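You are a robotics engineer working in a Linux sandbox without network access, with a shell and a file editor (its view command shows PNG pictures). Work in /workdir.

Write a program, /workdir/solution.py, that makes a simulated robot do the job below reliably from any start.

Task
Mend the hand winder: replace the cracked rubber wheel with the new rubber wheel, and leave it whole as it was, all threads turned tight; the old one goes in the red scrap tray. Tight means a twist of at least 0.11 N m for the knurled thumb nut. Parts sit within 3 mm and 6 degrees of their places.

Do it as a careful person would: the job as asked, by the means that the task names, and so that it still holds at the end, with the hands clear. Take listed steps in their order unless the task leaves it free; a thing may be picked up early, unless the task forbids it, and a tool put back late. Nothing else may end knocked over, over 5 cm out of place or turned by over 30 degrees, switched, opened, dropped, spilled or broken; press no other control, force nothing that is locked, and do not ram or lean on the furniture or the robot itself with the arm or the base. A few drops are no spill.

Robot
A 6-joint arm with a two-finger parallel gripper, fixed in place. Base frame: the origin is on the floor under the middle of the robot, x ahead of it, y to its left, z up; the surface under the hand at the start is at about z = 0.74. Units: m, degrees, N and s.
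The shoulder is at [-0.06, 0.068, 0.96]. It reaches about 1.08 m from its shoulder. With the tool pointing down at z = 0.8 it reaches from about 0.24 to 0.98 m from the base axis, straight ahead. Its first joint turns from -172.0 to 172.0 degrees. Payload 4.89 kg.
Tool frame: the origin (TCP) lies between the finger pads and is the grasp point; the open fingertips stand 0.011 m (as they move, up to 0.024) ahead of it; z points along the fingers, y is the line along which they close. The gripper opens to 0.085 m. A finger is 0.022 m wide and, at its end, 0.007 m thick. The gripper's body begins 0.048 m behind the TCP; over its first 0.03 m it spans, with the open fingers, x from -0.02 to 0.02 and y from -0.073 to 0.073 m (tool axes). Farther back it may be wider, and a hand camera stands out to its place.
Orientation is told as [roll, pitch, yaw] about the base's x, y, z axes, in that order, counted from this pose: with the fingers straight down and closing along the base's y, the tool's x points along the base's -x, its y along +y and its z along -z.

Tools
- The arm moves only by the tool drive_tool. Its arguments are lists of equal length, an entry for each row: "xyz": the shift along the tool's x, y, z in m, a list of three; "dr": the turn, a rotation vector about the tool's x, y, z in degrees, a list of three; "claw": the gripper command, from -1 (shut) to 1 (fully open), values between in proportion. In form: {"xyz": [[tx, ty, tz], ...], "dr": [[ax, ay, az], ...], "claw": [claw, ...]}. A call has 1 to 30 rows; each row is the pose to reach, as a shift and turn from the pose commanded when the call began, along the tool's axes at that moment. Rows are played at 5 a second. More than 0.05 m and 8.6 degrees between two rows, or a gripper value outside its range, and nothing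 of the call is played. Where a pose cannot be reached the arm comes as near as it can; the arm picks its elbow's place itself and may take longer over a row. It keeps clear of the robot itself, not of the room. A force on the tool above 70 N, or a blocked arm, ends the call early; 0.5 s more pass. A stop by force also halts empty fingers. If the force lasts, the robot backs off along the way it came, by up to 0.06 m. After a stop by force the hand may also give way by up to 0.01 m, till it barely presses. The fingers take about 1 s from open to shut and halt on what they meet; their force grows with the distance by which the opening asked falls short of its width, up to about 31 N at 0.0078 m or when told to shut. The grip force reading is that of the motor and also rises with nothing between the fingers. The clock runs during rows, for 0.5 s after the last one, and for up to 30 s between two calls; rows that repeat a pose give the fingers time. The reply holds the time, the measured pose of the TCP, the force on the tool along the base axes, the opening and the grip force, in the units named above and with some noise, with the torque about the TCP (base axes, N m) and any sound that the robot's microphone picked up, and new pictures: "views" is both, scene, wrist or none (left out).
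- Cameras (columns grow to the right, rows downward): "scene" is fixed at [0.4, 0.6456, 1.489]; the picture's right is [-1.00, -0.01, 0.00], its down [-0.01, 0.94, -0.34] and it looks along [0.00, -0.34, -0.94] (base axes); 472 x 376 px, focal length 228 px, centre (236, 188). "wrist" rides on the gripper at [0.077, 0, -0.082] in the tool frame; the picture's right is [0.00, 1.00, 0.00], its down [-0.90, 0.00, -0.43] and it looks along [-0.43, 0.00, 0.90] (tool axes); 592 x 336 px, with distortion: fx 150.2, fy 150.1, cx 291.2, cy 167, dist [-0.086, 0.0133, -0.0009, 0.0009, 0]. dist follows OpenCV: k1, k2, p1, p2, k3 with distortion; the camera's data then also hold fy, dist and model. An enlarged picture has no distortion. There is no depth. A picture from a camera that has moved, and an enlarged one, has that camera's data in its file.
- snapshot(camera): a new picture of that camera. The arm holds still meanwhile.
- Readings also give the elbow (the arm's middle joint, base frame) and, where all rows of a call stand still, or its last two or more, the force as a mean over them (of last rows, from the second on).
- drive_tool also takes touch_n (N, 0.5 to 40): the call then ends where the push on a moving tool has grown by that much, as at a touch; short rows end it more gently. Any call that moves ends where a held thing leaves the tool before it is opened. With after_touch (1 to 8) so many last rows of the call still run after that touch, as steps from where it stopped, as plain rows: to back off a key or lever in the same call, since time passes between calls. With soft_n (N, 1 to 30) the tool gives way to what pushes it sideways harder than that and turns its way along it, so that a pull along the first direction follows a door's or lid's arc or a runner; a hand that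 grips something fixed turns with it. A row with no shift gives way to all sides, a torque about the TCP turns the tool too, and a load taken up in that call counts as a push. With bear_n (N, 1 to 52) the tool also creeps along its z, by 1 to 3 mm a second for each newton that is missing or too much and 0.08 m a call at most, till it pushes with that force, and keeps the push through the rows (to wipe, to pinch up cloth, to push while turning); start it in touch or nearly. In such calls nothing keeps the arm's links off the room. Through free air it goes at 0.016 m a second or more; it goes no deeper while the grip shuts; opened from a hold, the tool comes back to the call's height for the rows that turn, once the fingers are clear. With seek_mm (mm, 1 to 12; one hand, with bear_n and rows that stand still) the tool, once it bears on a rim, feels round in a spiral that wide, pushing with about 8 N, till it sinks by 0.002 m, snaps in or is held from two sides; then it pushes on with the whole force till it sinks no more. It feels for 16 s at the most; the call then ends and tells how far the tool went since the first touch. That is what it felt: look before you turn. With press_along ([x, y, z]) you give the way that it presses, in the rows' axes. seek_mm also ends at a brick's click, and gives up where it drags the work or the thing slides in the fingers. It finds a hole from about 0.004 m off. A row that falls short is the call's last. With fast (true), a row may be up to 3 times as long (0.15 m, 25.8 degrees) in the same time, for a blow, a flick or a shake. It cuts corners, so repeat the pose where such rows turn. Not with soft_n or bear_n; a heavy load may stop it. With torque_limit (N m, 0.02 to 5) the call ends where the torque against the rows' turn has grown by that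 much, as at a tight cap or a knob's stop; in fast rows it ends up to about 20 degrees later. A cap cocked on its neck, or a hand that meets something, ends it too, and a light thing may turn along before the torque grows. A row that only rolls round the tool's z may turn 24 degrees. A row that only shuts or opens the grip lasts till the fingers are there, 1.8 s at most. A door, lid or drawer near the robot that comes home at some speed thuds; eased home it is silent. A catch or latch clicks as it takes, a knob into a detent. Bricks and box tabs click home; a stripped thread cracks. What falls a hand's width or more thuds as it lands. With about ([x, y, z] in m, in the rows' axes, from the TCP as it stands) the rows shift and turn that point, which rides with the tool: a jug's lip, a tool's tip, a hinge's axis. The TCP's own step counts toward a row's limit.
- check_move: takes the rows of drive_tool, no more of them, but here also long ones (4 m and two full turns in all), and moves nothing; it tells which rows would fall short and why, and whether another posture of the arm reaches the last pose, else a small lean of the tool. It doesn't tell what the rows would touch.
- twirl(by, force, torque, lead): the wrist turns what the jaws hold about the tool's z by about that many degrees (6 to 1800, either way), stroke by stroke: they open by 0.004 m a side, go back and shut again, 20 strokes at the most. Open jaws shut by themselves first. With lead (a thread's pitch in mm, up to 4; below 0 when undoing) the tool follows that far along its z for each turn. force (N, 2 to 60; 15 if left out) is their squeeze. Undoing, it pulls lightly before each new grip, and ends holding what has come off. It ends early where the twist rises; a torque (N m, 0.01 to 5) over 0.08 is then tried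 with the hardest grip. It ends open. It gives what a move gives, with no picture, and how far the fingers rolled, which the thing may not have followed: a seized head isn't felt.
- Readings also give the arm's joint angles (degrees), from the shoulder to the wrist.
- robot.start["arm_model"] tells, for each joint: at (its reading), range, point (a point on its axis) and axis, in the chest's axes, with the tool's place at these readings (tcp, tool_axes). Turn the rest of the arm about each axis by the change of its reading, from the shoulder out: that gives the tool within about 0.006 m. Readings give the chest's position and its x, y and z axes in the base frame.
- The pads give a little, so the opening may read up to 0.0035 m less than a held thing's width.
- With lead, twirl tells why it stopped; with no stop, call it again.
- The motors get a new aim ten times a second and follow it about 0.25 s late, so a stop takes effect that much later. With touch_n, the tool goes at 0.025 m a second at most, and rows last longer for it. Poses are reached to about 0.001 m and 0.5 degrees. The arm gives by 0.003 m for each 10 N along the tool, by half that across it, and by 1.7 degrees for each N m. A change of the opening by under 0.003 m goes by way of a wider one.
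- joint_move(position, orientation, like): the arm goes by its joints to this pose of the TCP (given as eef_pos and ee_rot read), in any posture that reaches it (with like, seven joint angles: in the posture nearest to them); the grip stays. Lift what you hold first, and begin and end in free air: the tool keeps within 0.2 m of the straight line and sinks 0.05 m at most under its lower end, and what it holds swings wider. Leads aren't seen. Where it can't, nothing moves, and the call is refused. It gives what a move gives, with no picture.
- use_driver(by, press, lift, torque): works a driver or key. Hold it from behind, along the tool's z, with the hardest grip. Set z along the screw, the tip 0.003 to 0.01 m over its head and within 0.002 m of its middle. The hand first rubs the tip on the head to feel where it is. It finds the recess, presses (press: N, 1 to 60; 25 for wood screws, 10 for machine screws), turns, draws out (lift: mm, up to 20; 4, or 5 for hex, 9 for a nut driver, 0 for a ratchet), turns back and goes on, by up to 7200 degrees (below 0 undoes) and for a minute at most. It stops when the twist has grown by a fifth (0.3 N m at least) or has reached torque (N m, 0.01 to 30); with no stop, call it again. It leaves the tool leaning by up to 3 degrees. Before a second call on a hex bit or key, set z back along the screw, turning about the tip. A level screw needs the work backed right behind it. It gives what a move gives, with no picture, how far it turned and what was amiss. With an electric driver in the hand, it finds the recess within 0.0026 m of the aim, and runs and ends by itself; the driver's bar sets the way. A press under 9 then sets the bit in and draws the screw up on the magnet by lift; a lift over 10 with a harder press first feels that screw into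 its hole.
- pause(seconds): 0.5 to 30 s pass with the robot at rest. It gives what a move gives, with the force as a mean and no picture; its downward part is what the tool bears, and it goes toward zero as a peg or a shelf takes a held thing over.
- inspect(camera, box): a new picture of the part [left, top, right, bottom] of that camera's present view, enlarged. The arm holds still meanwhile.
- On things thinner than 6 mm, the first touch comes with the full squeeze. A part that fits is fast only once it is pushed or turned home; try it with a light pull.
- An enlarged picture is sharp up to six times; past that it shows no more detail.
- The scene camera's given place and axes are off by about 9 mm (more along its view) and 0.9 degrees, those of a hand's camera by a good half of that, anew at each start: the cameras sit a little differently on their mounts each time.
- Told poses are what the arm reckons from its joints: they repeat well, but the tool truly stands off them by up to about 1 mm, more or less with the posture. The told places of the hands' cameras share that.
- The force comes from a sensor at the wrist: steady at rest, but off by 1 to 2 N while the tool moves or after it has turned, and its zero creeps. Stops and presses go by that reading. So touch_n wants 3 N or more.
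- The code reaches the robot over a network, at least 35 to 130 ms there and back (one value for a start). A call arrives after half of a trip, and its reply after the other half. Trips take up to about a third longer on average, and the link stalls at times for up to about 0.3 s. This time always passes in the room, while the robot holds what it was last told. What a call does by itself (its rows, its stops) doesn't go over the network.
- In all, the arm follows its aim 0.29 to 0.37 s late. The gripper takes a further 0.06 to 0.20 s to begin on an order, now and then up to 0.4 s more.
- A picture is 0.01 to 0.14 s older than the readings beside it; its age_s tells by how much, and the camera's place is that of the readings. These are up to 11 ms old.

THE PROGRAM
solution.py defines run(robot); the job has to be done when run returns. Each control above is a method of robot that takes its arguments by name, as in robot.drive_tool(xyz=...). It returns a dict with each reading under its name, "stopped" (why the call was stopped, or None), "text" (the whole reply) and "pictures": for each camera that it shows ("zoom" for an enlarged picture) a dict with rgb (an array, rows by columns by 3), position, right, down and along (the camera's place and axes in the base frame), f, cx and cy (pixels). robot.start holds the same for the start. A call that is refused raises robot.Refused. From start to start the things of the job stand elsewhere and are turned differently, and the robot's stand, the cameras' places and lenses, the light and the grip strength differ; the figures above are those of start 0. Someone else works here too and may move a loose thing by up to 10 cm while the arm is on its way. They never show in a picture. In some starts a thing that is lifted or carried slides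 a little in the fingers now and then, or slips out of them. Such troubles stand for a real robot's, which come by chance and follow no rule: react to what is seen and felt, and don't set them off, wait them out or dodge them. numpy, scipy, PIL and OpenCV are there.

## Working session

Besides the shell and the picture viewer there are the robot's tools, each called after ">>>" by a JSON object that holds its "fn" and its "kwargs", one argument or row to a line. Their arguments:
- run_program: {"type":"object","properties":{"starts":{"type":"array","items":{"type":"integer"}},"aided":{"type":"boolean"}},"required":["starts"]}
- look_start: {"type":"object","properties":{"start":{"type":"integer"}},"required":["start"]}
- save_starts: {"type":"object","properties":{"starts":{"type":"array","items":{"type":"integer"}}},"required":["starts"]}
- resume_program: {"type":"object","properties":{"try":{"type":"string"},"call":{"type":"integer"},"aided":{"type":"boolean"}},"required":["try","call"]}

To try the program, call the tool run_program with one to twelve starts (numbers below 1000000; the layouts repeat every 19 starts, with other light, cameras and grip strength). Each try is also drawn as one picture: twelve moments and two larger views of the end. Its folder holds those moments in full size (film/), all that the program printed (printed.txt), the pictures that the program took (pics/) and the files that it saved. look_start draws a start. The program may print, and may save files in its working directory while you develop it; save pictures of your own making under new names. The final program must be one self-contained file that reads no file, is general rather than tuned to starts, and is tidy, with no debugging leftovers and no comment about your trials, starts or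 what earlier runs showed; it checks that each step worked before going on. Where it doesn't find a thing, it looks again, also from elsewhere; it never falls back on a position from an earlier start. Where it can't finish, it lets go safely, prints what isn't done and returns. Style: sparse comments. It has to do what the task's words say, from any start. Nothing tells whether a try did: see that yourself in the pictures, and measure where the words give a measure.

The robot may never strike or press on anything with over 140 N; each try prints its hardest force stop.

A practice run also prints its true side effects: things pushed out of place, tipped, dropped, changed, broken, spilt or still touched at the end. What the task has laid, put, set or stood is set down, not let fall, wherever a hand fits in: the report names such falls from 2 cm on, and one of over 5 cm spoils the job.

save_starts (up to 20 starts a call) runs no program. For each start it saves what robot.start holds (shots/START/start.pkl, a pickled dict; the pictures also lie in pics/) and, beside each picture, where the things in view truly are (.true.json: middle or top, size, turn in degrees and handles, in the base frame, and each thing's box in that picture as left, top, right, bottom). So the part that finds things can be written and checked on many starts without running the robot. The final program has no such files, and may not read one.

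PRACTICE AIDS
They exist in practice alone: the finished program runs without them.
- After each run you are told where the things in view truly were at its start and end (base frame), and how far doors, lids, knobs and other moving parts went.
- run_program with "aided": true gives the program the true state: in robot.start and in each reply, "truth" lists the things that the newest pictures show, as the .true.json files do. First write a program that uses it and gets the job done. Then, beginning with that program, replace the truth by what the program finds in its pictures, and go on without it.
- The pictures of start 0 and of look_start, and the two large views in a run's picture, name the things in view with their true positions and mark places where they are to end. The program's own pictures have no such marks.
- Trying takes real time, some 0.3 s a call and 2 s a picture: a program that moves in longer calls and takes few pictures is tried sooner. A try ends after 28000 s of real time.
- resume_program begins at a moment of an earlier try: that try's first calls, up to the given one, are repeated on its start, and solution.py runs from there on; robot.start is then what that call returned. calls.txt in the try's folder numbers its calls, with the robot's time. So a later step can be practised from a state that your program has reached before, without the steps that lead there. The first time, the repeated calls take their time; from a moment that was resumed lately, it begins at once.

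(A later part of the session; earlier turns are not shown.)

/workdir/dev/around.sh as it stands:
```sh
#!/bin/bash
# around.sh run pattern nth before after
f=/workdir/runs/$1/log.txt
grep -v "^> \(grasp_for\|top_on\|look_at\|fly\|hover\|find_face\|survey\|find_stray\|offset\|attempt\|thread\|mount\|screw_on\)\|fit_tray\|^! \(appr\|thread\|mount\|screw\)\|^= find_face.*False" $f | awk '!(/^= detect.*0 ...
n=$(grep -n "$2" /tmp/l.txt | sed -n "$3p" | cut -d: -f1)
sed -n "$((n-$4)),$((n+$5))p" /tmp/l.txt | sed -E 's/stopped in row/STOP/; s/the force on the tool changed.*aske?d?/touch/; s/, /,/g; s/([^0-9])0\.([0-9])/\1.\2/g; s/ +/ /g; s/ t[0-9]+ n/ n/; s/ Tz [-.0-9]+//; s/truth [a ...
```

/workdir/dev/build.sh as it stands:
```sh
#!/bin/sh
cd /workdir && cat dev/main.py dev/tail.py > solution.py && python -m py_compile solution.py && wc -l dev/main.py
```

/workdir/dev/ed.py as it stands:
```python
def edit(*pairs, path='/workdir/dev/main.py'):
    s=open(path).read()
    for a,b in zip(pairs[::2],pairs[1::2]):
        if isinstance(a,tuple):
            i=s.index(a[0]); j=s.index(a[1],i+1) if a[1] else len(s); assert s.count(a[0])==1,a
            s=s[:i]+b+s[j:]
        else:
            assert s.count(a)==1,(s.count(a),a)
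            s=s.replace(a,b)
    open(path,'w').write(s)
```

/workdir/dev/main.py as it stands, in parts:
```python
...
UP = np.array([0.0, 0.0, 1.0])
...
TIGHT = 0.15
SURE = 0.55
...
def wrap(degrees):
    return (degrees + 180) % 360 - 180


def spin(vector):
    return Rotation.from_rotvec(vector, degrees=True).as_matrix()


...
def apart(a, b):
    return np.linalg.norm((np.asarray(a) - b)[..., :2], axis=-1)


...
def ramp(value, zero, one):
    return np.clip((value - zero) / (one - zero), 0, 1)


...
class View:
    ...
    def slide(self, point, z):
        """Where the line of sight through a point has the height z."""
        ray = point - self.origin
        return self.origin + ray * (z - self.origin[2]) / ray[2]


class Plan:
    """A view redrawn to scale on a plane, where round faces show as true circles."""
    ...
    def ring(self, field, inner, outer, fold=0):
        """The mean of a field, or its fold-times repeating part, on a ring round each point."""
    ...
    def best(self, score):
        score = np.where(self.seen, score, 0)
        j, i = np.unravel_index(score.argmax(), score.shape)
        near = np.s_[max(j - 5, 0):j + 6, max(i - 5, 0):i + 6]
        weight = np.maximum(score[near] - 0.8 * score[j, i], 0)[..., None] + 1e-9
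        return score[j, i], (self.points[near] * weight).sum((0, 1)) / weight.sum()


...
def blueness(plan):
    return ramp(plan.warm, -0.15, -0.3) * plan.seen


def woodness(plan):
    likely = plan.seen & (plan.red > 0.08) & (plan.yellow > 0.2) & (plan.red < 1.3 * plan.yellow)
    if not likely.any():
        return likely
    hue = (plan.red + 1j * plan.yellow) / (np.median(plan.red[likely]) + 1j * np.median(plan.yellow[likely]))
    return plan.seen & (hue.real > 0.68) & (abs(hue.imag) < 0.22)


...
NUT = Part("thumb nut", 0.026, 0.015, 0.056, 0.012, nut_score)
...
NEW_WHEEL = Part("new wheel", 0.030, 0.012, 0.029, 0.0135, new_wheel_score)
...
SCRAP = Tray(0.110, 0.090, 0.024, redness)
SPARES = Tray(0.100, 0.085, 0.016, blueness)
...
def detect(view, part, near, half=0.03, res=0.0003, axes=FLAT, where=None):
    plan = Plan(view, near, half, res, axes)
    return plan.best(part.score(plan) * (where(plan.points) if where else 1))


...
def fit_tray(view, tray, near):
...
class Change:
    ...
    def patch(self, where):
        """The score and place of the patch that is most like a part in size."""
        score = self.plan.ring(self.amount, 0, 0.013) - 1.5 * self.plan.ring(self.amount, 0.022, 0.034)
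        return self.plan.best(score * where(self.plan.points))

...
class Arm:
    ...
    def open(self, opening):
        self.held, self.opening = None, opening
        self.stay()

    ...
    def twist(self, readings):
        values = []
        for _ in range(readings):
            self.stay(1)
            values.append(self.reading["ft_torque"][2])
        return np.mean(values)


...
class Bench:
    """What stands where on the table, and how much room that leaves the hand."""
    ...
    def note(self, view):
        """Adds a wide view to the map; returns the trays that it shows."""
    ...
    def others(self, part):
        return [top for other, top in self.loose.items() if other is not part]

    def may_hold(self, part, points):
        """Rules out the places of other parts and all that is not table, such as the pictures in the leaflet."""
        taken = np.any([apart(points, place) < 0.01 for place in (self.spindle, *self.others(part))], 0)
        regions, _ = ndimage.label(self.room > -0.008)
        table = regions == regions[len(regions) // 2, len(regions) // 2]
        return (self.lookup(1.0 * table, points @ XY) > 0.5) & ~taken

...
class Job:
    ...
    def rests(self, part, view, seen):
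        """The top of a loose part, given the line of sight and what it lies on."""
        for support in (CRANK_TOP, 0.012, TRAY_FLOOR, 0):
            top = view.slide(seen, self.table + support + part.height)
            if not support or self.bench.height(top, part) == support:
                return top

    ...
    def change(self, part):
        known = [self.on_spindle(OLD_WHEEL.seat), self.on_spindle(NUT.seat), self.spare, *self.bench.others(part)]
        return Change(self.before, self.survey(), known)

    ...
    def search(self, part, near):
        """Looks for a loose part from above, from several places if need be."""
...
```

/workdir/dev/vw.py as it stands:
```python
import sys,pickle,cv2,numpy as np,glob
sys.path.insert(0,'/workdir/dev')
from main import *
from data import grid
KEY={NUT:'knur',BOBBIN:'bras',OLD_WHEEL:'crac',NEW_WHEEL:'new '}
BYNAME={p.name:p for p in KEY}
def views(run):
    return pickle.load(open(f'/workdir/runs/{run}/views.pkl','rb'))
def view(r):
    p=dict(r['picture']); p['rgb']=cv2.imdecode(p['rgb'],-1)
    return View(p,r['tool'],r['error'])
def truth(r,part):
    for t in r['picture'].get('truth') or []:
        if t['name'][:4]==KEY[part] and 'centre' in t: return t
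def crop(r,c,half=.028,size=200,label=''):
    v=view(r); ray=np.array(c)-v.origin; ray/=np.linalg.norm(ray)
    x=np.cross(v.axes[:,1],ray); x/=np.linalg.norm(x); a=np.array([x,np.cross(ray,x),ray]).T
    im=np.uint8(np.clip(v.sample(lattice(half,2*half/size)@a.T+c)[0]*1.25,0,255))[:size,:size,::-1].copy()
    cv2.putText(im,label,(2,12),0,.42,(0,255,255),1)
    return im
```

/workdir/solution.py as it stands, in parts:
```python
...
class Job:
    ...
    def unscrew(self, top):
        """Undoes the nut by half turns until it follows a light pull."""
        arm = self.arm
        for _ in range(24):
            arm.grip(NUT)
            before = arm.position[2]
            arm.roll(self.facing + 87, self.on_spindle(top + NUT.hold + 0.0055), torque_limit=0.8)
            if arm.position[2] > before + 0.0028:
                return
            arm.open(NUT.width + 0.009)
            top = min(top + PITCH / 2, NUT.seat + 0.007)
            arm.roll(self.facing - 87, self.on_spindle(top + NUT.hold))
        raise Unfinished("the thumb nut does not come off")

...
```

```bash
cd /workdir; cat > dev/t12.py <<'EOF'
import sys; sys.path.insert(0,'/workdir/dev')
from vw import *
import json,os,re
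R=[];done=set();N=[]
for d in sorted(glob.glob('/workdir/runs/0[12]*_start*/views.pkl'))[::-1]:
    run=d.split('/')[-2]; s=int(run.split('start')[1])
    if s in done: continue
    L=open(f'/workdir/runs/{run}/log.txt').read()
    V=views(run); S=[k for k,r in V.items() if r['what']=='survey']; W=[k for k,r in V.items() if r['what']=='SCRAP']
    if not S: continue
    done.add(s)
    sp=np.array(eval(re.search(r'spindle (\[.*?\]) cpu',L)[1])); c=np.array(eval(re.findall(r'SPARES.*-> \(\S+, (\[.*\])',L)[1]))
    v=view(V[S[0]]); wv=view(V[W[1]])
    p=Plan(v,c+UP*.004,.03,.002); w=Plan(wv,sp,.3,.004); m=woodness(w); n=Plan(v,sp+UP*.056,.009,.001)
    h=np.log(wv.picture['rgb'][285:325,265:320].reshape(-1,3).mean(0)+12)
    sc=[float(x) for x in re.findall(r'= detect\(.*-> \((\S+),',L[L.index('> find_spare'):L.index('> park')])] if '> find_spare' in L else [0]
    R.append((np.median(p.red),np.median(p.yellow),np.median(n.red),np.median(n.yellow),np.median(w.red[m]),np.median(w.yellow[m]),h[0]-h[1],h[1]-h[2],np.exp(np.median(w.log[m][:,1]))-12,max(sc),sorted([0]+sc)[-2],s))
A=np.array(R); np.set_printoptions(precision=3,suppress=True,linewidth=150)
print(len(A),A.mean(0),A.std(0),A.min(0),A.max(0),sep='\n')
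for ref in (4,6):
    for k in (0.7,1,1.3,1.6): print(ref,k,(A[:,:4]-k*np.tile(A[:,ref:ref+2],2)).std(0))
print(A[np.argsort(A[:,0]+A[:,1])[-5:]]); print(A[np.argsort(A[:,9])[:6]][:,9:]); print(np.sort(A[:,10])[-10:])
EOF
python3 dev/t12.py
```

```text
48
[ -0.157  -0.229   0.082   0.103   0.231   0.351   0.069   0.074 116.03    0.928   0.225  88.583]
[ 0.036  0.037  0.028  0.028  0.03   0.032  0.033  0.033 15.24   0.059  0.263 25.783]
[-0.236 -0.312  0.007  0.003  0.141  0.284 -0.012 -0.035 80.061  0.592  0.    44.   ]
[ -0.094  -0.15    0.137   0.162   0.293   0.424   0.135   0.148 144.557   0.989   0.699 126.   ]
4 0.7 [0.023 0.021 0.015 0.02 ]
4 1 [0.022 0.018 0.015 0.023]
4 1.3 [0.024 0.02  0.02  0.029]
4 1.6 [0.029 0.026 0.027 0.037]
6 0.7 [0.027 0.032 0.009 0.012]
6 1 [0.029 0.034 0.01  0.014]
6 1.3 [0.034 0.039 0.018 0.021]
6 1.6 [0.04  0.045 0.028 0.03 ]
[[ -0.094  -0.211   0.114   0.099   0.277   0.357   0.098   0.062 129.354   0.934   0.    105.   ]
 [ -0.104  -0.187   0.136   0.14    0.281   0.38    0.125   0.099 104.907   0.951   0.     83.   ]
 [ -0.133  -0.158   0.084   0.125   0.242   0.402   0.091   0.126 136.782   0.906   0.516  50.   ]
 [ -0.119  -0.172   0.085   0.12    0.265   0.399   0.056   0.074 112.222   0.937   0.    111.   ]
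 [ -0.101  -0.15    0.116   0.162   0.272   0.424   0.106   0.148  99.814   0.951   0.51   74.   ]]
[[  0.592   0.538 119.   ]
 [  0.837   0.     63.   ]
 [  0.861   0.517 103.   ]
 [  0.874   0.    120.   ]
 [  0.879   0.481  69.   ]
 [  0.9     0.335  75.   ]]
[0.513 0.516 0.517 0.532 0.538 0.583 0.649 0.67  0.676 0.699]
```

```bash
cd /workdir; cat > dev/t13.py <<'EOF'
import sys; sys.path.insert(0,'/workdir/dev')
from vw import *
import re,collections
from multiprocessing import Pool
CASTS=[(0,0,1),(.07,.07,1),(-.07,-.07,1),(.07,-.05,1),(-.05,.07,1),(0,0,.7),(0,0,1.35)]
def cast(v,c):
    g=np.exp([c[0],0,-c[1]])*c[2]
    v.picture=dict(v.picture,rgb=np.uint8(np.clip(v.picture['rgb']*g,0,255))); return v
def one(run):
    L=open(f'/workdir/runs/{run}/log.txt').read().split('\n'); V=views(run); out=[]; ctx=None
    for l in L:
        m=re.match(r'> (\w+)',l)
        if m: ctx=m[1]
        m=re.match(r'= detect\(view(\d+), ([\w ]+), (\[.*?\]), (\S+), ([\d.]+)\) -> \((\S+), (\[.*\])',l)
        if m and ctx in('look_at','top_on_spindle','find_face') and float(m[6])>(.45 if ctx!='find_face' else .55):
            p=BYNAME[m[2]]
            out.append(((ctx,m[2]),[detect(cast(view(V[int(m[1])]),c),p,np.array(eval(m[7])),.018,float(m[5]))[0] for c in CASTS],run,m[1]))
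        m=re.match(r'= fit_tray\(view(\d+), (\w+), (\[.*?\])\) -> \((\S+), (\[.*\])',l)
        if m and (int(m[1])<30 or ctx=='scrap_tray_stayed'):
            out.append(((ctx=='scrap_tray_stayed',m[2]),[fit_tray(cast(view(V[int(m[1])]),c),eval(m[2]),np.array(eval(m[3])))[0] for c in CASTS],run,m[1]))
    return out
if __name__=='__main__':
    runs=[d.split('/')[-1] for d in glob.glob('/workdir/runs/02[23]_start*')]
    D=collections.defaultdict(list)
    with Pool(4) as P:
        for o in P.map(one,runs):
            for k,v,run,n in o:
                if run!='023_start119' or int(n)<30: D[k].append(v)
    np.set_printoptions(precision=2,suppress=True,linewidth=150)
    for k,v in D.items(): print(k,len(v),'min',np.min(v,0),'med',np.median(v,0))
EOF
nproc; time OMP_NUM_THREADS=1 python3 dev/t13.py
```

```text
2
(False, 'SCRAP') 48 min [0.93 0.93 0.92 0.98 0.84 0.93 0.94] med [0.97 0.97 0.96 0.99 0.91 0.96 0.97]
(False, 'SPARES') 48 min [0.39 0.08 0.6  0.36 0.34 0.36 0.41] med [0.78 0.56 0.89 0.77 0.76 0.77 0.79]
('find_face', 'new wheel') 30 min [0.57 0.57 0.57 0.58 0.57 0.55 0.59] med [0.93 0.93 0.93 0.93 0.93 0.93 0.94]
('top_on_spindle', 'thumb nut') 386 min [0.66 0.66 0.66 0.66 0.66 0.66 0.66] med [0.81 0.81 0.81 0.81 0.81 0.8  0.81]
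('look_at', 'thumb nut') 46 min [0.78 0.78 0.78 0.78 0.78 0.78 0.79] med [0.86 0.86 0.86 0.86 0.86 0.86 0.87]
('top_on_spindle', 'bobbin') 46 min [0.86 0.86 0.86 0.86 0.86 0.85 0.86] med [0.89 0.89 0.89 0.89 0.89 0.88 0.89]
('look_at', 'bobbin') 47 min [0.89 0.89 0.89 0.89 0.89 0.88 0.89] med [0.91 0.92 0.92 0.92 0.91 0.91 0.92]
('top_on_spindle', 'cracked wheel') 23 min [0.54 0.54 0.39 0.55 0.54 0.53 0.56] med [0.63 0.63 0.63 0.63 0.63 0.62 0.64]
(True, 'SCRAP') 69 min [0.58 0.5  0.56 0.62 0.48 0.57 0.59] med [0.83 0.82 0.82 0.88 0.76 0.83 0.84]
('look_at', 'cracked wheel') 23 min [0.78 0.78 0.75 0.78 0.78 0.77 0.79] med [0.82 0.82 0.83 0.83 0.82 0.81 0.83]
('look_at', 'new wheel') 37 min [0.95 0.95 0.94 0.95 0.95 0.94 0.95] med [0.97 0.97 0.97 0.97 0.97 0.97 0.98]
('top_on_spindle', 'new wheel') 23 min [0.71 0.71 0.71 0.71 0.71 0.71 0.72] med [0.77 0.77 0.78 0.78 0.77 0.77 0.8 ]
('find_face', 'cracked wheel') 19 min [0.55 0.55 0.44 0.56 0.55 0.53 0.58] med [0.65 0.65 0.65 0.65 0.65 0.63 0.67]
('find_face', 'thumb nut') 2 min [0.59 0.58 0.58 0.58 0.58 0.6  0.58] med [0.61 0.6  0.6  0.6  0.61 0.62 0.6 ]
('find_face', 'bobbin') 1 min [0.71 0.63 0.71 0.63 0.71 0.71 0.59] med [0.71 0.63 0.71 0.63 0.71 0.71 0.59]
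real	1m52.465s
user	3m24.506s
sys	0m15.708s
```

```bash
cd /workdir; cat > /tmp/e1.py <<'EOF'
import sys; sys.path.insert(0,'/workdir/dev')
from ed import edit
edit("    return ramp(plan.warm, -0.15, -0.3) * plan.seen", "    return ramp(plan.warm + plan.yellow, -0.08, -0.24) * plan.seen",
"""    evidence = tray.colour(plan) - woodness(plan)
""","""    colour = tray.colour(plan)
    evidence = colour * (plan.ring(colour, 0.1, 0.14) < 0.25) - woodness(plan)
""")
EOF
python3 /tmp/e1.py; cat > dev/t14.py <<'EOF'
from t13 import *
import main
def one(run):
    L=open(f'/workdir/runs/{run}/log.txt').read().split('\n'); V=views(run); out=[]
    for l in L:
        m=re.match(r'= fit_tray\(view(\d+), (SPARES), (\[.*?\])\) -> \((\S+), (\[.*\]), (\d+)',l)
        if m and int(m[1])<40:
            r=[fit_tray(cast(view(V[int(m[1])]),c),SPARES,np.array(eval(m[3]))) for c in CASTS[:3]+[(-.12,-.12,1)]]
            out.append([x[0] for x in r]+[apart(x[1],eval(m[5]))*1e3 for x in r]+[abs(wrap(2*(x[2]-int(m[6]))))/2 for x in r])
    return out
if __name__=='__main__':
    runs=[d.split('/')[-1] for d in glob.glob('/workdir/runs/02[23]_start*')]
    with Pool(2) as P: A=np.array(sum(P.map(one,runs),[]))
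    np.set_printoptions(precision=2,suppress=True,linewidth=150)
    print(len(A),A.min(0),np.median(A,0),A.max(0),sep='\n')
EOF
cd dev; OMP_NUM_THREADS=1 python3 t14.py
```

```text
69
[0.62 0.43 0.77 0.85 0.   0.   0.   0.   0.   0.   0.   0.  ]
[0.9  0.8  0.97 0.98 0.   0.   0.   0.   0.   0.   0.   0.  ]
[0.99 0.92 0.99 1.   4.24 3.   4.24 4.24 4.   4.   4.   4.  ]
```

```bash
cd /workdir; cat > /tmp/a.py <<'EOF'
import sys; sys.path.insert(0,'/workdir/dev')
from vw import *
rows=[]
for run,k in (('023_start119',8),('023_start124',None)):
    V=views(run); k=k or [k for k,r in V.items() if r['what']=='SCRAP'][0]
    p=Plan(view(V[k]),np.array([.27,.51,.748]),.2,.001); x=p.warm+p.yellow
    print(np.percentile(x[170:230,170:230],[10,50,90]))
    rows.append(np.hstack([np.uint8(np.clip(np.exp(p.log)-12,0,255))[...,::-1],np.uint8(np.dstack([np.clip(128-x*250,0,255)]*3)),np.uint8(np.dstack([blueness(p)*255,woodness(p)*128,0*x]))]))
cv2.imwrite('/workdir/v/a.png',np.vstack(rows))
EOF
python3 /tmp/a.py
```

```text
[-0.5631341  -0.44089413  0.74343987]
[-0.7094141  -0.47769117  0.53884668]
```

View /workdir/v/a.png

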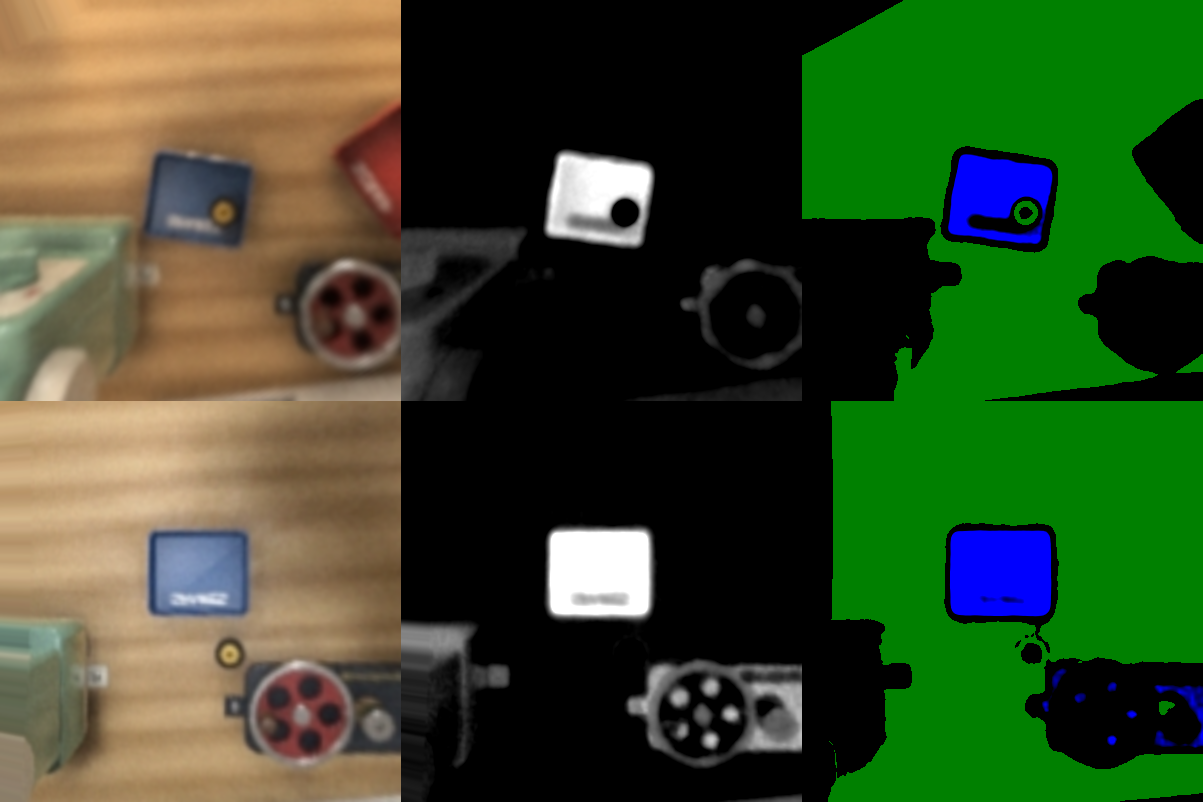

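```bash
cd /workdir; cat > dev/t15.py <<'EOF'
from t13 import *
def one(run):
    T=open(f'/workdir/runs/{run}/log.txt').read(); L=T.split('\n'); V=views(run); out=[]
    sp=np.array(eval(re.search(r'spindle (\[.*?\]) cpu',T)[1])); M=cv2.imread(f'/workdir/runs/{run}/map.png')[::-1,:,0]>0
    for l in L:
        m=re.match(r'= detect\(view(\d+), ([\w ]+), (\[.*?\]), 0.125',l)
        if m:
            p=Plan(view(V[int(m[1])]),np.array(eval(m[3])),.125,.0006); ij=np.clip(np.round((p.points-sp)[...,:2]/.004+150).astype(int),0,300); tall=M[ij[...,1],ij[...,0]]
            if tall.mean()>.15: out.append([p.best(q.score(p)*tall)[0] for q in KEY])
            if len(out)>7: break
    return out
if __name__=='__main__':
    runs=[d.split('/')[-1] for d in glob.glob('/workdir/runs/02[0123]_start*')+glob.glob('/workdir/runs/019_start*')]
    with Pool(2) as P: A=np.array(sum(P.map(one,runs),[]))
    np.set_printoptions(precision=2,suppress=True,linewidth=150)
    print(len(A),np.sort(A,0)[-8:],np.median(A,0),sep='\n')
EOF
cd dev; time OMP_NUM_THREADS=1 python3 t15.py
```

```text
358
[[0.47 0.27 0.39 0.66]
 [0.47 0.27 0.39 0.67]
 [0.48 0.27 0.4  0.69]
 [0.48 0.27 0.4  0.69]
 [0.49 0.27 0.4  0.7 ]
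 [0.49 0.28 0.4  0.74]
 [0.49 0.28 0.41 0.76]
 [0.51 0.31 0.41 0.81]]
[0.2  0.13 0.05 0.1 ]
real	0m51.603s
user	1m29.840s
sys	0m2.723s
```

```bash
cd /workdir; cat > /tmp/e1.py <<'EOF'
import sys; sys.path.insert(0,'/workdir/dev')
from ed import edit
edit("-0.08, -0.24)", "-0.1, -0.25)",
"SURE = 0.55\n", "SURE = 0.55\nTRAY_SURE = 0.42\n",
"CRANK_TO_SPINDLE = 0.065\n", "CRANK_TO_SPINDLE = 0.065\nTENSIONER = np.array([0.057, -0.027, 0.027])\n",
"""            if score > SURE:
                self.trays""","""            if score > TRAY_SURE:
                self.trays""",
"if score > 0.4 and apart(seen, centre) < 0.01:", "if score > TRAY_SURE and apart(seen, centre) < 0.01:",
"(0.057, -0.027, 0.009, 0.027)):", "(*TENSIONER[:2], 0.009, 0.027)):",
"ray * (z - self.origin[2]) / ray[2]", "ray * (z - self.origin[2]) / ray[..., 2:]",
("    def may_hold(", "        regions, _"),
'''    def may_hold(self, part, view, points):
        """Rules out other parts, the wheel-like tensioner and all that is not table, such as the leaflet."""
        taken = np.any([apart(points, place) < 0.01 for place in (self.spindle, *self.others(part))], 0)
        tensioner = self.spindle + spin(UP * self.heading) @ TENSIONER
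        taken |= apart(view.slide(points, tensioner[2]), tensioner) < 0.009
''',
"where=partial(self.bench.may_hold, part))\n            top", "where=partial(self.bench.may_hold, part, view))\n            top",
"0.0004, where=partial(self.bench.may_hold, part))", "0.0004, where=partial(self.bench.may_hold, part, view))",
"""        score, seen = change.patch(lambda points: self.bench.may_hold(part, points) & (apart(points, near) < radius))
        if score > least:
            self.bench.loose[part] = self.rests(part, change.plan.view, seen)
""","""        view, points = change.plan.view, change.plan.points
        score, seen = change.patch(self.bench.may_hold(part, view, points) & (apart(points, near) < radius))
        if score > least:
            self.bench.loose[part] = self.rests(part, view, seen)
""",
"self.plan.best(score * where(self.plan.points))","self.plan.best(score * where)")
EOF
python3 /tmp/e1.py; cat > dev/t15.py <<'EOF'
from t13 import *
def one(run):
    T=open(f'/workdir/runs/{run}/log.txt').read(); V=views(run); out=[]
    sp=np.array(eval(re.search(r'spindle (\[.*?\]) cpu',T)[1])); hd=-90 if sp[1]<0 else 0
    b=Bench(np.array([-.06,.068,.96]),sp,hd,hd+90)
    L=T[:T.index('> park')].split('\n'); true=np.array(eval(re.findall(r'= detect\(view\d+, new wheel.*-> \(\S+, (\[.*\])',T[:T.index('> park')])[-1]))
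    if run=='023_start119': true=np.array([.292,.522,.752])
    best=(0,0); tr=0
    for l in L:
        m=re.match(r'= fit_tray\(view(\d+), SCRAP',l)
        if m: b.note(view(V[int(m[1])]))
        m=re.match(r'= detect\(view(\d+), ([\w ]+), (\[.*?\]), 0.125',l)
        if m:
            v=view(V[int(m[1])]); p=Plan(v,np.array(eval(m[3])),.125,.0006); s=NEW_WHEEL.score(p)*b.may_hold(NEW_WHEEL,v,p.points)
            f,at=p.best(s*(apart(p.points,true)>.02)); tr=max(tr,(s*(apart(p.points,true)<.02)).max())
            if f>best[0]: best=(round(f,2),np.round((at-sp)@spin(UP*hd),3).tolist())
    return best,round(tr,2),run
if __name__=='__main__':
    runs=[d.split('/')[-1] for d in glob.glob('/workdir/runs/02[0123]_start*')+glob.glob('/workdir/runs/019_start*')]
    with Pool(2) as P: A=P.map(one,runs)
    for a in sorted(A)[-6:]: print(a)
    print(sorted(a[1] for a in A)[:5])
EOF
cd dev; time OMP_NUM_THREADS=1 python3 t15.py
```

```text
((np.float64(0.21), [0.096, -0.005, 0.012]), np.float64(0.92), '019_start69')
((np.float64(0.24), [0.096, -0.006, 0.012]), np.float64(0.92), '022_start107')
((np.float64(0.24), [0.096, -0.005, 0.012]), np.float64(0.88), '021_start69')
((np.float64(0.24), [0.096, 0.002, 0.012]), np.float64(0.94), '023_start126')
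((np.float64(0.25), [0.095, -0.006, 0.012]), np.float64(0.91), '020_start50')
((np.float64(0.33), [0.096, 0.001, 0.012]), np.float64(0.91), '023_start119')
[np.float64(0.81), np.float64(0.84), np.float64(0.85), np.float64(0.86), np.float64(0.87)]
real	0m38.418s
user	1m9.001s
sys	0m1.629s
```

```bash
cd /workdir; bash dev/around.sh 022_start102 "> snug" 2 6 60 | cut -c1-150 | head -5;  awk '/> snug/{f=1} /> check_scrap/{f=0} f' runs/022_start102/log.txt | sed 's/ F .* Tz/ Tz/' | cut -c1-130 | tail -52; ls runs | sed 's/_.*//' | uniq -c | tr '\n' ' '; grep -il "crack\(s\|ing\)\b" runs/*/printed.txt runs/*/log.txt 2>/dev/null | head
```

```text
= detect(view279,thumb nut,[.5337,.6665,.7946],.022,.00025) -> (.7108,[.5332,.6672,.7946])
= top_on_spindle(thumb nut) -> .05648
 #280 n2 [.5335,.6662,.8068] [-.2,.0,178.3] F [.4,-.5,.2] w .0352 
 #281 n2 [.5335,.6669,.807] [.0,-.1,178.2] F [.4,.0,.1] w .026 
 #282 n1 [.5335,.6669,.807] [.0,-.1,178.2] F [1.2,.4,-.2] w .026 
   #278 t515 n9 [0.534, 0.6673, 0.8078] [0.3, -0.2, 177.8] Tz -0.01 w 0.0352    
> top_on_spindle(thumb nut)
= detect(view279, thumb nut, [0.5337, 0.6665, 0.7946], 0.022, 0.00025) -> (0.7108, [0.5332, 0.6672, 0.7946])
= top_on_spindle(thumb nut) -> 0.05648
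   #280 t516 n2 [0.5335, 0.6662, 0.8068] [-0.2, 0.0, 178.3] Tz -0.02 w 0.0352    
   #281 t519 n2 [0.5335, 0.6669, 0.807] [0.0, -0.1, 178.2] Tz -0.03 w 0.026    
   #282 t520 n1 [0.5335, 0.6669, 0.807] [0.0, -0.1, 178.2] Tz -0.03 w 0.026    
   #283 t525 n29 [0.5335, 0.667, 0.8068] [-0.2, -0.1, 86.4] Tz -0.01 w 0.026 {'torque_limit': 0.07} stopped in row 16: the torque 
> snug()
   #284 t527 n2 [0.5335, 0.667, 0.8068] [-0.2, -0.1, 86.8] Tz 0.04 w 0.0348    
   #285 t528 n1 [0.5335, 0.667, 0.8068] [-0.2, -0.1, 86.8] Tz 0.04 w 0.0348    
   #286 t529 n1 [0.5335, 0.667, 0.8068] [-0.2, -0.1, 86.8] Tz 0.04 w 0.0348    
   #287 t530 n1 [0.5335, 0.667, 0.8068] [-0.2, -0.1, 86.8] Tz 0.03 w 0.0348    
   #288 t531 n2 [0.5335, 0.667, 0.8069] [-0.2, -0.1, 86.7] Tz 0.03 w 0.026    
   #289 t532 n1 [0.5335, 0.667, 0.8069] [-0.2, -0.1, 86.7] Tz 0.03 w 0.026    
   #290 t534 n2 [0.5335, 0.667, 0.8068] [-0.2, -0.1, 84.1] Tz 0.11 w 0.026    
   #291 t535 n2 [0.5335, 0.667, 0.8068] [-0.2, -0.1, 81.1] Tz 0.13 w 0.026    
   #292 t536 n2 [0.5335, 0.667, 0.8068] [-0.2, -0.1, 78.2] Tz 0.16 w 0.026    
   #293 t537 n2 [0.5335, 0.667, 0.8068] [-0.3, -0.1, 75.4] Tz 0.16 w 0.026    
   #294 t538 n2 [0.5335, 0.667, 0.8068] [-0.3, -0.1, 72.1] Tz 0.21 w 0.026    
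   #295 t539 n2 [0.5335, 0.667, 0.8068] [-0.3, -0.1, 69.2] Tz 0.21 w 0.026    
   #296 t540 n2 [0.5335, 0.667, 0.8068] [-0.3, 0.0, 66.2] Tz 0.22 w 0.026    
   #297 t542 n2 [0.5335, 0.6671, 0.8068] [-0.2, -0.4, 65.9] Tz 0.07 w 0.0352    
   #298 t543 n1 [0.5335, 0.6671, 0.8068] [-0.2, -0.4, 65.9] Tz 0.07 w 0.0352    
   #299 t544 n1 [0.5335, 0.6671, 0.8068] [-0.2, -0.4, 65.9] Tz 0.07 w 0.0352    
   #300 t545 n1 [0.5335, 0.6671, 0.8068] [-0.2, -0.4, 65.9] Tz 0.06 w 0.0352    
   #301 t546 n1 [0.5335, 0.6671, 0.8068] [-0.2, -0.4, 65.9] Tz 0.07 w 0.0352    
= snug() -> 0.1475
   #302 t547 n2 [0.5335, 0.6671, 0.8068] [-0.2, -0.4, 65.9] Tz 0.08 w 0.0352    
   #303 t549 n8 [0.5334, 0.6671, 0.8068] [-0.1, 0.2, 178.1] Tz 0.0 w 0.0352    
> top_on_spindle(thumb nut)
= detect(view304, thumb nut, [0.5337, 0.6665, 0.7946], 0.022, 0.00025) -> (0.7038, [0.5333, 0.6671, 0.7946])
= top_on_spindle(thumb nut) -> 0.05638
   #305 t551 n2 [0.5334, 0.6669, 0.8069] [-0.1, 0.2, 178.1] Tz 0.0 w 0.026    
   #306 t552 n1 [0.5334, 0.6669, 0.8069] [-0.1, 0.2, 178.1] Tz 0.02 w 0.026    
   #307 t553 n29 [0.5333, 0.6669, 0.8069] [0.0, 0.2, 177.5] Tz -0.14 w 0.026 {'torque_limit': 0.07} stopped in row 2: the torque g
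> snug()
   #308 t554 n2 [0.5333, 0.6669, 0.8069] [0.0, 0.2, 177.9] Tz 0.01 w 0.0352    
   #309 t556 n1 [0.5333, 0.6669, 0.8069] [0.0, 0.2, 177.9] Tz 0.01 w 0.0352    
   #310 t556 n1 [0.5333, 0.6669, 0.8069] [0.0, 0.2, 177.9] Tz 0.01 w 0.0352    
   #311 t557 n1 [0.5333, 0.6669, 0.8069] [0.0, 0.2, 177.9] Tz 0.01 w 0.0352    
   #312 t560 n2 [0.5333, 0.6669, 0.807] [0.0, 0.2, 177.9] Tz 0.01 w 0.026    
   #313 t561 n1 [0.5333, 0.6669, 0.807] [0.0, 0.2, 177.9] Tz 0.02 w 0.026    
   #314 t562 n2 [0.5333, 0.6669, 0.807] [0.0, 0.2, 175.6] Tz 0.25 w 0.026    
   #315 t563 n2 [0.5332, 0.6669, 0.807] [0.0, 0.2, 172.5] Tz 0.3 w 0.026    
   #316 t564 n2 [0.5332, 0.6669, 0.807] [0.0, 0.2, 171.9] Tz -0.01 w 0.0352    
   #317 t565 n1 [0.5332, 0.6669, 0.807] [0.0, 0.2, 171.9] Tz 0.0 w 0.0352    
   #318 t566 n1 [0.5332, 0.6669, 0.807] [0.0, 0.2, 171.9] Tz 0.0 w 0.0352    
   #319 t567 n1 [0.5332, 0.6669, 0.807] [0.0, 0.2, 171.9] Tz 0.01 w 0.0352    
   #320 t568 n1 [0.5332, 0.6669, 0.807] [0.0, 0.2, 171.9] Tz 0.0 w 0.0352    
= snug() -> 0.2725
> attempt(cracked wheel)
      1 002       1 003       1 004       1 006       1 007       1 008      12 009       1 010       4 011      12 012      12 013      10 014       8 015       8 016       1 017       1 018       8 019      10 020      10 021      12 022      12 023 
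```

```bash
cd /workdir; cat > /tmp/e1.py <<'EOF'
import sys; sys.path.insert(0,'/workdir/dev')
from ed import edit
edit("TIGHT = 0.15\n", "TIGHT = 0.14\n",
"""            if loaded - idle > TIGHT + 0.025 or twists[-1] - idle > 1.6 * TIGHT or (step > 3 and loaded - idle < 0.04):
                break
        arm.open(NUT.width + 0.009)
        return max(loaded, twists[-1] - 0.04) - arm.twist(4)
""","""            if loaded - idle > TIGHT + 0.035 or (step > 3 and loaded - idle < 0.04):
                break
        arm.open(NUT.width + 0.009)
        return loaded - arm.twist(4)
""",
"loaded = np.mean(twists[-2:])", "loaded = max(np.mean(twists[-2:]), twists[-1] - 0.03)")
EOF
python3 /tmp/e1.py; grep -B2 "= snug" runs/022_start101/log.txt | cut -c1-100; cp dev/main.py solution.py; cat >> solution.py <<'EOF'


def run(robot):
    def d(deg, w, n=2):
        o = robot.drive_tool(xyz=[[0,0,0]]*n, dr=[[0,0,deg]]*n, claw=[2*w/0.085-1]*n)
        return o
    print('idle', [d(0,.035,1)['ft_torque'][2] for _ in range(3)])
    d(0,0); print('held', d(0,0)['ft_torque'][2])
    print('undo', [d(-1.5,0)['ft_torque'][2] for _ in range(10)])
    out=[]
    for _ in range(30):
        o=d(5,0); out.append(o['ft_torque'][2])
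        if 'crack' in o['text'] or 'sound' in o['text']: out.append(o['text'][-150:])
    print('tighten', out)
    d(0,.035); print('idle', [d(0,.035,1)['ft_torque'][2] for _ in range(3)])
EOF
```

```text
   #296 t577 n1 [0.4342, 0.6166, 0.8087] [-0.4, -0.3, 105.2] F [0.7, 0.1, 0.0] Tz 0.02 w 0.0347    
   #297 t578 n1 [0.4343, 0.6166, 0.8087] [-0.4, -0.3, 105.2] F [0.8, 0.0, -0.5] Tz 0.01 w 0.0347    
= snug() -> 0.16
```

```bash
cd /workdir; sed -i 's/for _ in range(30):\n        o=d/X/; $!N' solution.py; python3 - <<'EOF'
s=open('/workdir/solution.py').read()
s=s.replace("for _ in range(30):\n        o=d","for _ in range(24):\n        o=d"); open('/workdir/solution.py','w').write(s)
EOF
tail -9 solution.py
```

```text
    print('idle', [d(0,.035,1)['ft_torque'][2] for _ in range(3)])
    d(0,0); print('held', d(0,0)['ft_torque'][2])
    print('undo', [d(-1.5,0)['ft_torque'][2] for _ in range(10)])
    out=[]
    for _ in range(24):
        o=d(5,0); out.append(o['ft_torque'][2])
        if 'crack' in o['text'] or 'sound' in o['text']: out.append(o['text'][-150:])
    print('tighten', out)
    d(0,.035); print('idle', [d(0,.035,1)['ft_torque'][2] for _ in range(3)])
```

>>> {"fn": "resume_program", "kwargs": {
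  "try": "022_start101",
  "call": 297
}}

```text
start 101: the program ran to its end; ended at 626 s after 43 calls; force stops 0; side effects: none; picture: runs/028_start101/film.png
truly, at the start (base frame, m): new rubber wheel middle [0.28, 0.614, 0.748], turned -86.0 degrees; knurled thumb nut middle [0.434, 0.617, 0.788], turned 0.0 degrees; red scrap tray top [0.445, 0.491, 0.744], turned -122.0 degrees; green pattern dial middle [0.113, 0.535, 0.896], turned to -60.0 degrees (shut -60.0, open 60.0); blue spares tray middle [0.269, 0.482, 0.748], turned 0.0 degrees; winder crank middle [0.366, 0.617, 0.764], turned to 0.0 degrees (shut 0.0, open 360.0); red scrap tray middle [0.445, 0.491, 0.752], turned 58.0 degrees; winder reel middle [0.5, 0.631, 0.779], turned 180.0 degrees; winder leaflet middle [0.383, 0.793, 0.873], turned -4.0 degrees
truly, at the end (base frame, m): new rubber wheel middle [0.434, 0.617, 0.763], turned 93.0 degrees; brass bobbin middle [0.434, 0.617, 0.775], turned -30.0 degrees; knurled thumb nut middle [0.434, 0.617, 0.788], turned -115.0 degrees; cracked rubber wheel middle [0.449, 0.493, 0.75], turned -12.0 degrees; red scrap tray top [0.445, 0.491, 0.744], turned -122.0 degrees; winder reel middle [0.5, 0.631, 0.779], turned 180.0 degrees; winder crank middle [0.366, 0.617, 0.764], turned to 0.0 degrees (shut 0.0, open 360.0); red scrap tray middle [0.445, 0.491, 0.752], turned 58.0 degrees; winder leaflet middle [0.383, 0.793, 0.873], turned -4.0 degrees; blue spares tray middle [0.269, 0.482, 0.748], turned 0.0 degrees; green pattern dial middle [0.113, 0.535, 0.896], turned to -60.0 degrees (shut -60.0, open 60.0)
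truly, parts that move: green pattern dial turns from -60 (shut) to 60 (open) degrees: -60 at the start, -60 to -60 on the way, -60 at the end; winder crank turns from 0 (shut) to 360 (open) degrees: 0 at the start, 0 to 0 on the way, 0 at the end
idle [0.02, 0.02, 0.01]
held 0.03
undo [-0.17, -0.15, -0.16, -0.15, -0.15, -0.12, -0.12, -0.09, -0.1, -0.11]
tighten [0.12, 0.19, 0.17, 0.23, 0.32, 0.25, 0.17, 0.11, 0.19, 0.26, 0.22, 0.16, 0.22, 0.32, 0.25, 0.18, 0.12, 0.2, 0.27, 0.21, 0.17, 0.24, 0.31, 0.27]
idle [0.03, 0.03, 0.04]
```

```bash
cd /workdir; sed -i 's/^TIGHT = 0.14/TIGHT = 0.15/' dev/main.py; sed -i 's/^_DROP = .*/_DROP = 4.0/' dev/tail.py; sh dev/build.sh
```

```text
1225 dev/main.py
```

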